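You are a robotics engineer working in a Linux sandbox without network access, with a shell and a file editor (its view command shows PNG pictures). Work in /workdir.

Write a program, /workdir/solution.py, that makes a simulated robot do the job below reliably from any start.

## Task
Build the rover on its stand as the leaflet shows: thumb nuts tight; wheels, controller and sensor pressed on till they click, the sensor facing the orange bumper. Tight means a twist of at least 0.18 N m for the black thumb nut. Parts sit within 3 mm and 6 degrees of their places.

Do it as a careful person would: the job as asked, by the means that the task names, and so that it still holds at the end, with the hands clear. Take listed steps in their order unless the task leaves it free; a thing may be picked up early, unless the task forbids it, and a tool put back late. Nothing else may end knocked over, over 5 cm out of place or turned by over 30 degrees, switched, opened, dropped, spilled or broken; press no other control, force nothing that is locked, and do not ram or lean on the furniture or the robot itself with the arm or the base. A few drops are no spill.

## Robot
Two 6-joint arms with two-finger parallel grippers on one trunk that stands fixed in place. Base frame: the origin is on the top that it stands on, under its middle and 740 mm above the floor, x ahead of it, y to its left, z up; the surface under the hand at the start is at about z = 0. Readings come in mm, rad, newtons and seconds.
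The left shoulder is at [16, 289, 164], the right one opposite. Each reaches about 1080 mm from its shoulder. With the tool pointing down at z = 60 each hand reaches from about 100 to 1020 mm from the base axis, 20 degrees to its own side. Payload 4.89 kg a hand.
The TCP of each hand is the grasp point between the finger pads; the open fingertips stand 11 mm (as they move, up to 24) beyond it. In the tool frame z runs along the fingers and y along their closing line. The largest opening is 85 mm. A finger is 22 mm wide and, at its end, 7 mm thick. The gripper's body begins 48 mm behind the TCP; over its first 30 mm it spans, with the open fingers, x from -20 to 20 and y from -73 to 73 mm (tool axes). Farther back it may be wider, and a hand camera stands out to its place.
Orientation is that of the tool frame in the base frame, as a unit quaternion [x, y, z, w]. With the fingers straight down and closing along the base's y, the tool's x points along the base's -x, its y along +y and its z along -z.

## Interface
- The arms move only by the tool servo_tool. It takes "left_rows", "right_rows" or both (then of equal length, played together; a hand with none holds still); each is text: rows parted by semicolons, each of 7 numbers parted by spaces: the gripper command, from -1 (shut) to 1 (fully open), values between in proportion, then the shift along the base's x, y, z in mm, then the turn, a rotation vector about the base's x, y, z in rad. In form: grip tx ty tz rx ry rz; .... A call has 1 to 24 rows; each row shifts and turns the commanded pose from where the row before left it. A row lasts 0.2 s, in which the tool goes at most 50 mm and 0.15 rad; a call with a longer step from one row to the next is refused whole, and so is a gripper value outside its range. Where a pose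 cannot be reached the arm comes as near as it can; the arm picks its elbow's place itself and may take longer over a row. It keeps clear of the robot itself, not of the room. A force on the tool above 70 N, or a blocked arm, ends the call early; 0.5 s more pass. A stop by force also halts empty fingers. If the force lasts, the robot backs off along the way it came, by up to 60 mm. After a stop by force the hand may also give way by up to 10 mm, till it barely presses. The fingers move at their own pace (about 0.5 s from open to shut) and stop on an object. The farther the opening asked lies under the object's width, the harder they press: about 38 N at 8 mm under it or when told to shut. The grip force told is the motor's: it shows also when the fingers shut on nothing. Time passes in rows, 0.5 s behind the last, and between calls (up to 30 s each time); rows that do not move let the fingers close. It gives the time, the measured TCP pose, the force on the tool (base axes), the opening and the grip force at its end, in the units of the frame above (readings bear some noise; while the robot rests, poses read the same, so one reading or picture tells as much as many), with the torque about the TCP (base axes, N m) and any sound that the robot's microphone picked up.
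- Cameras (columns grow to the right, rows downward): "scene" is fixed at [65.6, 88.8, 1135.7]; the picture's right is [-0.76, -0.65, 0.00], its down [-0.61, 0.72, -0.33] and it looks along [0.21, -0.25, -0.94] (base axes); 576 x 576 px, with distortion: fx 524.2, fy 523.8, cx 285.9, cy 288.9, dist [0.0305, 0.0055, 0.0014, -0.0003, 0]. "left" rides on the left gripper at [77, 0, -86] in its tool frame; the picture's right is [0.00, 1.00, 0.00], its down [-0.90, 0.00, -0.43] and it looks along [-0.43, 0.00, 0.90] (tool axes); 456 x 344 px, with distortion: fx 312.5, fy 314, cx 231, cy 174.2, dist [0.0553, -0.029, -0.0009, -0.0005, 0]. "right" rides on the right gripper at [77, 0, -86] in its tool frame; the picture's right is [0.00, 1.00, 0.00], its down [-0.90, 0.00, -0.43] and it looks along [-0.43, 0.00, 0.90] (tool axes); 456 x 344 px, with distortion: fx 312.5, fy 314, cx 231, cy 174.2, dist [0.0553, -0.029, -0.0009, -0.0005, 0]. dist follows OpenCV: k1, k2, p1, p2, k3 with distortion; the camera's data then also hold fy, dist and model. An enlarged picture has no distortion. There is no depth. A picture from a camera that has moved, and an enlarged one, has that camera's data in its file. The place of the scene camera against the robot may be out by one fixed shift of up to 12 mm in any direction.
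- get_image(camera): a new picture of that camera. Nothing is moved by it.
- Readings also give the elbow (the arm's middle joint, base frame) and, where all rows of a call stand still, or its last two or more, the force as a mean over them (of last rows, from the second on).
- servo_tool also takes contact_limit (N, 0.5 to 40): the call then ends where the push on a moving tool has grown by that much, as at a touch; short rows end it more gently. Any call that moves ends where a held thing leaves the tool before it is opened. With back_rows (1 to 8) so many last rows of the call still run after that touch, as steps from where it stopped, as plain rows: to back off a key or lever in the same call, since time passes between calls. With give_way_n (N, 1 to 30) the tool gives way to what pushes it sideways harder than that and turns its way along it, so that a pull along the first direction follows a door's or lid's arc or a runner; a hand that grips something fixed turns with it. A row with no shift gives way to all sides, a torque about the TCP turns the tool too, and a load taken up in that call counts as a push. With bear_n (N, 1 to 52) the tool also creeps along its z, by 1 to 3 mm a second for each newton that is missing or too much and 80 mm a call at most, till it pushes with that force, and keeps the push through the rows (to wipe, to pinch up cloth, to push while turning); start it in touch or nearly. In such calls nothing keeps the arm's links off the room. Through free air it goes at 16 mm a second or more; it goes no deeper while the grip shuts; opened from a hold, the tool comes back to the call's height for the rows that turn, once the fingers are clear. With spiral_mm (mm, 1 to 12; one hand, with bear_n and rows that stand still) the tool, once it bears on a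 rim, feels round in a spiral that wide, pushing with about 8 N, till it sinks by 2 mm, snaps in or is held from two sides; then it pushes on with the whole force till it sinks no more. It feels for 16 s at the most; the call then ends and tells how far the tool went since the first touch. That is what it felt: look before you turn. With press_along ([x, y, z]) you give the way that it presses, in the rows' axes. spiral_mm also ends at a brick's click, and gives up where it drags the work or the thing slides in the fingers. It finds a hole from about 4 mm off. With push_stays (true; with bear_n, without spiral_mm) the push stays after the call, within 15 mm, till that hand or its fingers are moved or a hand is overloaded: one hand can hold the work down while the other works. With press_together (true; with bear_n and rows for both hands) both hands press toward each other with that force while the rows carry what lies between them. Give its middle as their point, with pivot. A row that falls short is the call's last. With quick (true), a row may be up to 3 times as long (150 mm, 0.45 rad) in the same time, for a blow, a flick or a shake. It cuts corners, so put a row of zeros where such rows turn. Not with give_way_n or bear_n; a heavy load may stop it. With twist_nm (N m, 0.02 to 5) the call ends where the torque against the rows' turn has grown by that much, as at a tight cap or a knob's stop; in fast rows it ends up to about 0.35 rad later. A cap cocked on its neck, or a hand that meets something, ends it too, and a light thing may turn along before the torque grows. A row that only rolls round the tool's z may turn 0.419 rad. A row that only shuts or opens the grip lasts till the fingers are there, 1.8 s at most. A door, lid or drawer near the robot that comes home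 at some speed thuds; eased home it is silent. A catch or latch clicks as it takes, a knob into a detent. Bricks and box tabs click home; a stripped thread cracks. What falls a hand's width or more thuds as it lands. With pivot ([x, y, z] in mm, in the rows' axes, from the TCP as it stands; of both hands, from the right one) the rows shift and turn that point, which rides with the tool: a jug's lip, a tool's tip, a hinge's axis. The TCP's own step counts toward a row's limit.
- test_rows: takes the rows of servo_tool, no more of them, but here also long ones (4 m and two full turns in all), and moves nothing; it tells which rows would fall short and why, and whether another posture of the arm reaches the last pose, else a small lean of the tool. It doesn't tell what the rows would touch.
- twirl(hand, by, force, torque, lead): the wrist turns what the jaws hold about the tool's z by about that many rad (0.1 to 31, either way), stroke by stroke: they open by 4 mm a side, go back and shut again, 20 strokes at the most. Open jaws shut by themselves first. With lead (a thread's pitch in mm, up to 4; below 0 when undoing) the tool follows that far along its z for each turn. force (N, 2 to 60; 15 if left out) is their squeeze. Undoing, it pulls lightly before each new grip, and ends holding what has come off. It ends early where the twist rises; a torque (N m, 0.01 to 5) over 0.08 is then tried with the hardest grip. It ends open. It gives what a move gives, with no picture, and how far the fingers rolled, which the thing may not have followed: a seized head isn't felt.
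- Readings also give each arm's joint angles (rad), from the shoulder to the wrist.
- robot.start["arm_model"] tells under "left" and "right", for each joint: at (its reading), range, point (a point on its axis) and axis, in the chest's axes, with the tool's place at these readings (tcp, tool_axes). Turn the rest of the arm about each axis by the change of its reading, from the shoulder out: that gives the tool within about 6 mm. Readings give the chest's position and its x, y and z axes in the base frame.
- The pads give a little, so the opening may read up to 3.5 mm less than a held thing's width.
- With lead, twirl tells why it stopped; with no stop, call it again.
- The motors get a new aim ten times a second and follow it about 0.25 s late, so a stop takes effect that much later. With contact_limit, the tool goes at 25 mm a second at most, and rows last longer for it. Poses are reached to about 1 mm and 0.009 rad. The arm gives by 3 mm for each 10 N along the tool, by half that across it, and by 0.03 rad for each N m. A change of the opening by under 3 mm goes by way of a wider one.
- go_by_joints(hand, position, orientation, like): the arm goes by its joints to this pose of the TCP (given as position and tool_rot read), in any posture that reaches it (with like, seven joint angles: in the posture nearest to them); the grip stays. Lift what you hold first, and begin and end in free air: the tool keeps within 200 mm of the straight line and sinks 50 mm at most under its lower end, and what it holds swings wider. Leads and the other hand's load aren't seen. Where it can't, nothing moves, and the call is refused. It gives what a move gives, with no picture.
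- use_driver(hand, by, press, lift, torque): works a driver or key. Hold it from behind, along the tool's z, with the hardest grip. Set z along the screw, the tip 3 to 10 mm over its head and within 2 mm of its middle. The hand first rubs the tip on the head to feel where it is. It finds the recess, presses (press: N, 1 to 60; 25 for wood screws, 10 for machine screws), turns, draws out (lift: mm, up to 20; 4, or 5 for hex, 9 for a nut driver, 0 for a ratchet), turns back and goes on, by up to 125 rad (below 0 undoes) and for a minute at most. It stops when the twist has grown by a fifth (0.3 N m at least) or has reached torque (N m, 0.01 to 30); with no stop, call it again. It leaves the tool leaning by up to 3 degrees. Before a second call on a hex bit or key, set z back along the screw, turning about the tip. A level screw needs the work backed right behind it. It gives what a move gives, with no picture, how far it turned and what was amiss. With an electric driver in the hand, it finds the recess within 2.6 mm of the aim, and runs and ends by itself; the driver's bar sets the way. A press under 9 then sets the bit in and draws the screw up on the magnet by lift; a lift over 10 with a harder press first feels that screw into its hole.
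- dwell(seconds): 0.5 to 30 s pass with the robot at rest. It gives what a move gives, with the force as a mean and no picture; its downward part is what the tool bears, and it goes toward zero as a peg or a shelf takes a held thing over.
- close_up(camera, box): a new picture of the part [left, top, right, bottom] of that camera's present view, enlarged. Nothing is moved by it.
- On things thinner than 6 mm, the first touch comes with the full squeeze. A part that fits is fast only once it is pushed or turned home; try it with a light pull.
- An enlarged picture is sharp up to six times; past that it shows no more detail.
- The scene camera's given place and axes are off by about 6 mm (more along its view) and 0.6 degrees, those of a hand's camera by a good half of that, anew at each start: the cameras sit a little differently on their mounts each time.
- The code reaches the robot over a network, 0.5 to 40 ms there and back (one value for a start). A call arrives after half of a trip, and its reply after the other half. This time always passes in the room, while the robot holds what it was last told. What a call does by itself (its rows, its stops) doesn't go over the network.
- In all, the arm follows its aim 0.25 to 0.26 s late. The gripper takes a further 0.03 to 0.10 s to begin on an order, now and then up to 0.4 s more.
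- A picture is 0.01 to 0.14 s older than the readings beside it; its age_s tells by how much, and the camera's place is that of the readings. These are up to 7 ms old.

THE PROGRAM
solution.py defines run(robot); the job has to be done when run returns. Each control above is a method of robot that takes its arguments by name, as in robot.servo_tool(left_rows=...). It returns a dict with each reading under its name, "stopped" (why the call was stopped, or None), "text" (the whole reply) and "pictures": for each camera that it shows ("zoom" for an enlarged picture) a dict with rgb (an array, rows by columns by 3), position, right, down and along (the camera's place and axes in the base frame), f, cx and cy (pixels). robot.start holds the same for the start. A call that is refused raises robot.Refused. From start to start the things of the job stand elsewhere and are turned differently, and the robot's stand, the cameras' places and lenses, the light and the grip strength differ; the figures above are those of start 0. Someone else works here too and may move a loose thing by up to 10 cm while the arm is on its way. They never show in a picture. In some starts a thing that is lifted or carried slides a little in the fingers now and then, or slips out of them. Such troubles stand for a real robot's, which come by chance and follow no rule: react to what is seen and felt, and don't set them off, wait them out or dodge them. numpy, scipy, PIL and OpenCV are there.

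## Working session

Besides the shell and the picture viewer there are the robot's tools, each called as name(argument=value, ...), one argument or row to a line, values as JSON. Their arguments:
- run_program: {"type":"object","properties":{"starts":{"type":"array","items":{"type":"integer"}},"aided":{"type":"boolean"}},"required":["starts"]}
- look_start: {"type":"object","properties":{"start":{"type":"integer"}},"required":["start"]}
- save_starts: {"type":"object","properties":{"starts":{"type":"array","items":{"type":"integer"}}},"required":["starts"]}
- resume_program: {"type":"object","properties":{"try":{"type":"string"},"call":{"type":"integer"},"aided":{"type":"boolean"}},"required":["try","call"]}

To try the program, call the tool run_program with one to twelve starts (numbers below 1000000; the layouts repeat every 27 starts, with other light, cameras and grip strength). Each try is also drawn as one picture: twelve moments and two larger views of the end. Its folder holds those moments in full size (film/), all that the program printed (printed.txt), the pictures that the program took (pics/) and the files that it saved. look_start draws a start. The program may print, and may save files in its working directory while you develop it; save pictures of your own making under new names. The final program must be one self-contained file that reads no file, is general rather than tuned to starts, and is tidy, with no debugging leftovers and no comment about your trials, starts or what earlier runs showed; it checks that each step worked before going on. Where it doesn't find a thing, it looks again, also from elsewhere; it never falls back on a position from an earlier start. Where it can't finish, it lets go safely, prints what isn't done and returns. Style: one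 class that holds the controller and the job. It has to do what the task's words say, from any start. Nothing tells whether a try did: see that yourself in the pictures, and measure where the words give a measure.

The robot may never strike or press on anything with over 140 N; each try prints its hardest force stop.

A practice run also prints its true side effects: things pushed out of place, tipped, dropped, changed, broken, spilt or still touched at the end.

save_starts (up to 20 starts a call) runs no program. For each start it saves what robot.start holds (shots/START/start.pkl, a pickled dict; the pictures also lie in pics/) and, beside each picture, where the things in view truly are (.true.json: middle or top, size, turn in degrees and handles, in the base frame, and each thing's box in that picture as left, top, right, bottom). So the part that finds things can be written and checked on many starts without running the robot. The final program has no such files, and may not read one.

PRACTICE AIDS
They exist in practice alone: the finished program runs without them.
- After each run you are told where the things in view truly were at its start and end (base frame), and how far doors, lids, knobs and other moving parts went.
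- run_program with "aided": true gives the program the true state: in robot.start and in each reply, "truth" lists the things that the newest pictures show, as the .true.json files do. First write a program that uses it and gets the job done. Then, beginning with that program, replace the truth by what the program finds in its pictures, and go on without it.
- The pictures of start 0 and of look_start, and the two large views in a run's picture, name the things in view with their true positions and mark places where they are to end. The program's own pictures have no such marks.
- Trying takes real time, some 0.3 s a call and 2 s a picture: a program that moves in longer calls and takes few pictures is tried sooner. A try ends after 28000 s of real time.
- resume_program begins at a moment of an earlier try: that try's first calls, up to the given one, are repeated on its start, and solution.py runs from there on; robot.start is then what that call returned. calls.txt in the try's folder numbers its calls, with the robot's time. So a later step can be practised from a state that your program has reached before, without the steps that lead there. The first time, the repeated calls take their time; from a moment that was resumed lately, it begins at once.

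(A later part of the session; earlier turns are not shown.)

run_program(
  starts=[1],
)

```text
start 1: the program ran to its end; ended at 431 s after 430 calls; force stops 0; side effects: none; picture: runs/015_start1/film.png
truly, at the start (base frame, mm): yellow gear motor middle [173.0, 81.0, 11.0], turned -3.0 degrees; yellow gear motor middle [211.0, 140.0, 11.0], turned 164.0 degrees; yellow gear motor middle [262.0, -163.0, 11.0], turned 9.0 degrees; yellow gear motor middle [245.0, -278.0, 11.0], turned -147.0 degrees; blue battery pack middle [330.0, 139.0, 10.0], turned 89.0 degrees; wooden deck middle [508.0, -318.0, 26.0], turned -123.0 degrees; white spacer middle [394.0, 168.0, 12.0], turned -91.0 degrees; white spacer middle [179.0, -248.0, 12.0], turned -116.0 degrees; white spacer middle [97.0, 227.0, 12.0], turned -120.0 degrees; white spacer middle [312.0, 305.0, 12.0], turned -150.0 degrees; rover wheel middle [210.0, 227.0, 34.0], turned 8.0 degrees; rover wheel middle [202.0, 286.0, 34.0], turned -172.0 degrees; rover wheel middle [299.0, -387.0, 34.0], turned -29.0 degrees; rover wheel middle [270.0, -440.0, 34.0], turned 151.0 degrees; black thumb nut middle [324.0, -213.0, 9.0], turned -93.0 degrees; black thumb nut middle [162.0, -19.0, 9.0], turned 10.0 degrees
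truly, at the end (base frame, mm): yellow gear motor middle [254.0, 6.0, 55.0], turned 0.0 degrees; yellow gear motor middle [297.0, -201.0, 15.0], turned 99.0 degrees; blue battery pack middle [331.0, 140.0, 10.0], turned 89.0 degrees; wooden deck middle [299.0, -51.0, 93.0], turned -90.0 degrees; white spacer middle [210.0, -85.0, 56.0], turned -97.0 degrees; white spacer middle [210.0, -17.0, 56.0], turned -128.0 degrees; rover wheel middle [210.0, 227.0, 34.0], turned 8.0 degrees; rover wheel middle [202.0, 286.0, 34.0], turned -172.0 degrees; rover wheel middle [299.0, -387.0, 34.0], turned -29.0 degrees; rover wheel middle [270.0, -440.0, 34.0], turned 151.0 degrees; black thumb nut middle [333.0, -214.0, 9.0], turned -125.0 degrees; black thumb nut middle [162.0, -19.0, 9.0], turned 10.0 degrees; black thumb nut middle [176.0, -133.0, 9.0], turned 122.0 degrees; black thumb nut middle [452.0, -77.0, 9.0], turned -28.0 degrees; green controller middle [449.0, 53.0, 9.0], turned 18.0 degrees; distance sensor middle [332.0, 76.0, 14.0], turned -114.0 degrees
```

```bash
cd /workdir && grep -v "found\|miss\|^$" runs/015_start1/printed.txt | cut -c1-150; grep miss runs/015_start1/printed.txt | cut -c1-40 | sed -n '1,30p' | tr -s ' ' | tr '\n' ' '
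```

```text
[33] cal left True [ 0.33 -0.78  3.98 -0.01  0.55  0.09] [299.   -50.47  43.88   0.     0.    -0.01]
[102] cal right True [-4.64 -5.29  0.25 -0.18  0.07 -0.33] [299.07 -49.29  43.93   0.    -0.     0.16]
[121] SAVED survey call 133
[121] PLAN battery right cost 1.7 from [329. 139.   9.] lean 0 0 roll -53 -39 tcp [-0.   0.  16.5] w 37 43 45
[127]   sight o1 a0.94 s1.00 [ 0.56  1.16 -0.32] [-0.11 -0.13  0.34]
   #146 stop: stopped in row 7 (right hand): the held thing left the tool; the commanded pose is now the measured one
[136]   grip o2 a0.38 s0.59 [ 0.06 -0.08 -0.22] [0.14 0.05 0.07]
[136]   chassis o3 a0.89 s0.33 [0.13 0.1  0.19] [-0.   -0.    0.07]
[146]    in [ 1.  -0.  23.8] F [-1.4, -1.9, 5.7] T [-0.02, 0.06, 0.0] o 25.2 0.1
[146]    depth left -1.2681589373041422
[149]   seat o4 a0.32 s1.00 [-0.98 -0.06  2.48] [-2.05 -0.89 -1.17]
[149] SAVED step0 call 159
[149] PLAN motor right cost 1.1 from [209. 134.  11.] lean 0 0 roll 101 -36 tcp [-17.    0.   17.7] w 18.7 32.7 26.7
[158]   sight o5 a0.93 s1.00 [ 1.11  1.22 -0.09] [ 0.12 -0.06  0.16]
[173]   grip o6 a0.94 s0.92 [0.22 0.28 0.39] [-0.13 -0.24 -0.44]
[173]   chassis o7 a0.72 s0.49 [-0.24  0.67 -0.13] [ 0.   -0.   -0.17]
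[180]    in [-27.2 -51.8  28.9] F [-0.7, 1.1, 4.3] T [0.02, 0.03, -0.03] o 18.7 28.5
[180]    depth left -0.43640119393407345
[184]   seat o8 a0.91 s1.00 [ 0.31 -0.13 -0.54] [-0.12 -0.13 -0.69]
[184] PLAN motor right cost 0.8 from [171.  75.  11.] lean 0 0 roll -63 -47 tcp [-17.    0.  -17.7] w 18.7 32.7 26.7
[187]   sight o9 a0.89 s1.00 [ 0.27  1.22 -0.37] [ 0.02 -0.08 -0.34]
[196]   grip o10 a0.87 s0.92 [0.01 0.57 0.11] [-0.52  0.48  0.29]
[196]   chassis o11 a0.72 s0.51 [0.06 0.61 0.09] [-0.    0.   -0.07]
[202]    in [-28.4  49.7  28.6] F [0.5, -0.9, 3.2] T [-0.01, 0.08, 0.04] o 18.8 28.7
[202]    depth left -0.42973564321314955
[206]   seat o12 a0.88 s0.94 [-0.34  0.11 -1.  ] [-0.19 -0.73 -0.31]
[206] PLAN motor right cost 2.4 from [ 242. -273.   11.] lean 15 15 roll 23 -27 tcp [-12.4   0.  -17.1] w 18.7 32.7 26.7
[210]   sight o13 a0.85 s1.00 [-0.39  0.28 -0.27] [-0.11  0.19  0.01]
   #228 stop: stopped in row 9 (right hand): the held thing left the tool; the commanded pose is now the measured one
[221]   grip o14 a0.00 s0.00 [0. 0. 0.] [0. 0. 0.]
[221]   chassis o15 a0.69 s0.43 [-0.34  0.59 -0.18] [ 0.   0.  -0.1]
[229]    in [ 33.7 -52.   26.4] F [-0.3, -1.3, 4.5] T [-0.05, 0.03, 0.01] o 6.7 0.1
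[229]    depth left -1.5623051197303697
[233]   seat o16 a0.42 s1.00 [-1.36 -0.73 -0.82] [-0.16  0.14  0.14]
[233] PLAN motor right cost 3.1 from [ 260. -158.   11.] lean 0 0 roll -110 49 tcp [ 0.   0.  20.1] w 63 77 71
[238]   sight o17 a0.95 s1.00 [ 0.72  1.11 -0.38] [-0.29 -0.08  0.62]
[256]   grip o18 a0.94 s0.92 [-0.02  0.41  0.35] [ 0.03 -0.44 -0.09]
[256]   chassis o19 a0.65 s0.45 [ 0.43 -0.81 -0.1 ] [ 0.   0.  -0.3]
[262]    in [46.2 48.8 31. ] F [-0.1, 1.3, 5.6] T [0.07, 0.01, 0.05] o 63.0 29.1
[262]    depth left -0.42129675248993675
[267]   seat o20 a0.79 s1.00 [ 0.37 -0.36  0.05] [ 0.25  0.02 -0.29]
[267] SAVED step1 call 276
[275] PLAN spacer left cost 2.3 from [393. 168.  12.] lean 0 0 roll 0 29 tcp [-0.   0.  25.8] w 15 29 23
[281]   sight o21 a0.97 s1.00 [ 0.03  0.2  -0.15] [-0.21 -0.39 -6.57]
[292]   grip o22 a0.87 s0.69 [-0.28 -0.48  0.5 ] [ 0.19 -1.66  0.  ]
[292]   chassis o23 a0.71 s0.50 [-0.2  -0.17 -0.19] [ 0.   -0.   -0.23]
[300]    in [-88.7 -34.   37.8] F [-1.3, 0.8, 5.8] T [0.03, -0.03, 0.0] o 13.9 29.0
[300]    depth left 0.27044136978460215
[304]   seat o24 a0.93 s0.70 [-0.66 -0.83 -0.67] [ 0.04 -0.14  0.  ]
[304] PLAN spacer left cost 2.2 from [311. 304.  11.] lean 0 0 roll 2 84 tcp [-0.  -0.  25.8] w 15 29 23
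[311]   sight o25 a0.98 s1.00 [-0.21 -0.09 -0.27] [-0.17 -0.5   3.5 ]
[324]   grip o26 a0.91 s0.67 [-1.36 -0.5  -0.95] [-0.04 -0.1  -0.  ]
[324]   chassis o27 a0.69 s0.52 [-0.09 -0.49 -0.45] [ 0.   -0.   -0.12]
[330]    in [-90.4  33.2  35.3] F [3.5, 2.0, 2.1] T [0.08, -0.1, 0.0] o 13.9 29.2
[330]    depth left -1.423614006501976
[334]   seat o28 a0.97 s0.66 [-0.91 -0.88 -0.6 ] [ 0.17  0.02 -0.  ]
[334] PLAN spacer left cost 2.3 from [ 96. 226.  12.] lean 15 15 roll -42 68 tcp [ 0.  -4.6 17.2] w 15 29 23
[340]   sight o29 a0.96 s1.00 [-0.22  0.19 -0.24] [-0.54 -0.01 -1.3 ]
[356]   grip o30 a0.97 s0.66 [-0.3  -0.47  0.56] [ 0.21 -0.34  0.06]
[356]   chassis o31 a0.51 s0.48 [ 0.03 -0.48 -0.11] [0.   0.   0.25]
[363]    in [ 93.6 -31.5  28.4] F [-1.7, -1.9, 8.1] T [-0.03, 0.01, -0.01] o 14.1 28.5
[363]    depth left -0.5948495873775154
[367]   seat o32 a0.96 s0.74 [ 0.15 -0.55 -0.95] [ 0.95 -2.04  0.  ]
[375] PLAN spacer right cost 2.4 from [ 179. -247.   12.] lean 15 15 roll 25 -59 tcp [ 3.3  3.3 17.2] w 15 29 23
[381]   sight o33 a0.96 s1.00 [-0.3   0.09 -0.23] [ 0.62 -0.23  1.83]
[394]   grip o34 a0.98 s0.82 [-0.21  0.43  0.52] [-0.4  -0.32 -0.11]
[394]   chassis o35 a0.59 s0.55 [-0.34 -0.08  0.06] [ 0.    0.   -0.12]
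   #397 stop: stopped in row 13 (right hand): the force on the tool changed by as much as was asked; the commanded pose now 
[401]    in [92.5 30.7 28.7] F [0.3, 0.4, 0.6] T [0.0, -0.01, -0.01] o 14.7 29.0
[401]    depth left -0.6063709499496212
[405]   seat o36 a0.98 s0.73 [-0.54 -0.57 -0.48] [-0.29 -0.12 -0.  ]
[405] SAVED step2 call 401
[405] PLAN deck right cost 0.1 from [ 508. -317.    2.] lean 0 0 roll -30 -42 tcp [-27.    0.   35.6] w 22 36 30
[409]   sight o37 a0.89 s1.00 [-0.66  1.01 -0.2 ] [-0.13  0.24 -0.1 ]
[423]   grip o38 a0.93 s0.46 [ 0.35  0.33 -0.16] [0.23 0.37 0.07]
[423]   chassis o39 a0.86 s0.13 [-0.59  0.07 -0.12] [-0.   -0.    0.14]
   #426 stop: stopped in row 5 (right hand): the force on the tool changed by as much as was asked; the commanded pose now l
[427]    in [-25.8  -2.1  60.1] F [1.0, -0.5, 0.5] T [0.01, 0.05, 0.03] o 21.6 29.1
[427]    depth left 0.12828502997526878
[431]   seat o40 a0.86 s0.98 [ 0.01 -1.08 -0.33] [-0.11 -0.06 -0.14]
[431] SAVED step3 call 430
cpu 29.289464673
[130] miss [0.11 1.36 0.61] [131] miss [-0.05 0.43 0.75] [143] miss [-0.01 1.46 0.46] [144] miss [-0.13 -0.14 0.55] [162] miss [ 0.39 0.31 -0.3 ] [175] miss [-0.19 1.2 0.37] [176] miss [-0.58 0.24 0.3 ] [177] miss [-0.02 0.91 0.05] [178] miss [-0.31 -0.56 -0.05] [191] miss [-0.43 0.34 -0.03] [197] miss [-0.15 1.3 0.62] [198] miss [-0.39 0.43 -0.23] [199] miss [ 0.59 0.33 -0.05] [200] miss [ 0.39 -0.58 -0.05] [214] miss [ 0.43 1.81 -1.02] [215] miss [0.37 0.12 0.2 ] [225] miss [ 0.69 -0.09 0.61] [226] miss [ 0.68 -0.09 0.61] [227] miss [-0.29 -0.14 -0.58] [242] miss [ 0.41 -0.54 0.31] [243] miss [0.38 0.2 0.25] [244] miss [-0.44 0.44 0.5 ] [245] miss [ 0.16 -0.54 0.04] [258] miss [ 0.63 -0.34 -0.22] [259] miss [ 0.63 -0.44 -0.22] [260] miss [ 0.06 -0.05 -0.17] [260]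 miss [ 0.17 0.05 -0.17] [284] miss [ 0.02 -0.81 1.93] [285] miss [0.45 0.11 0.25] [294] miss [ 0.3 -0.22 2.15] 
```

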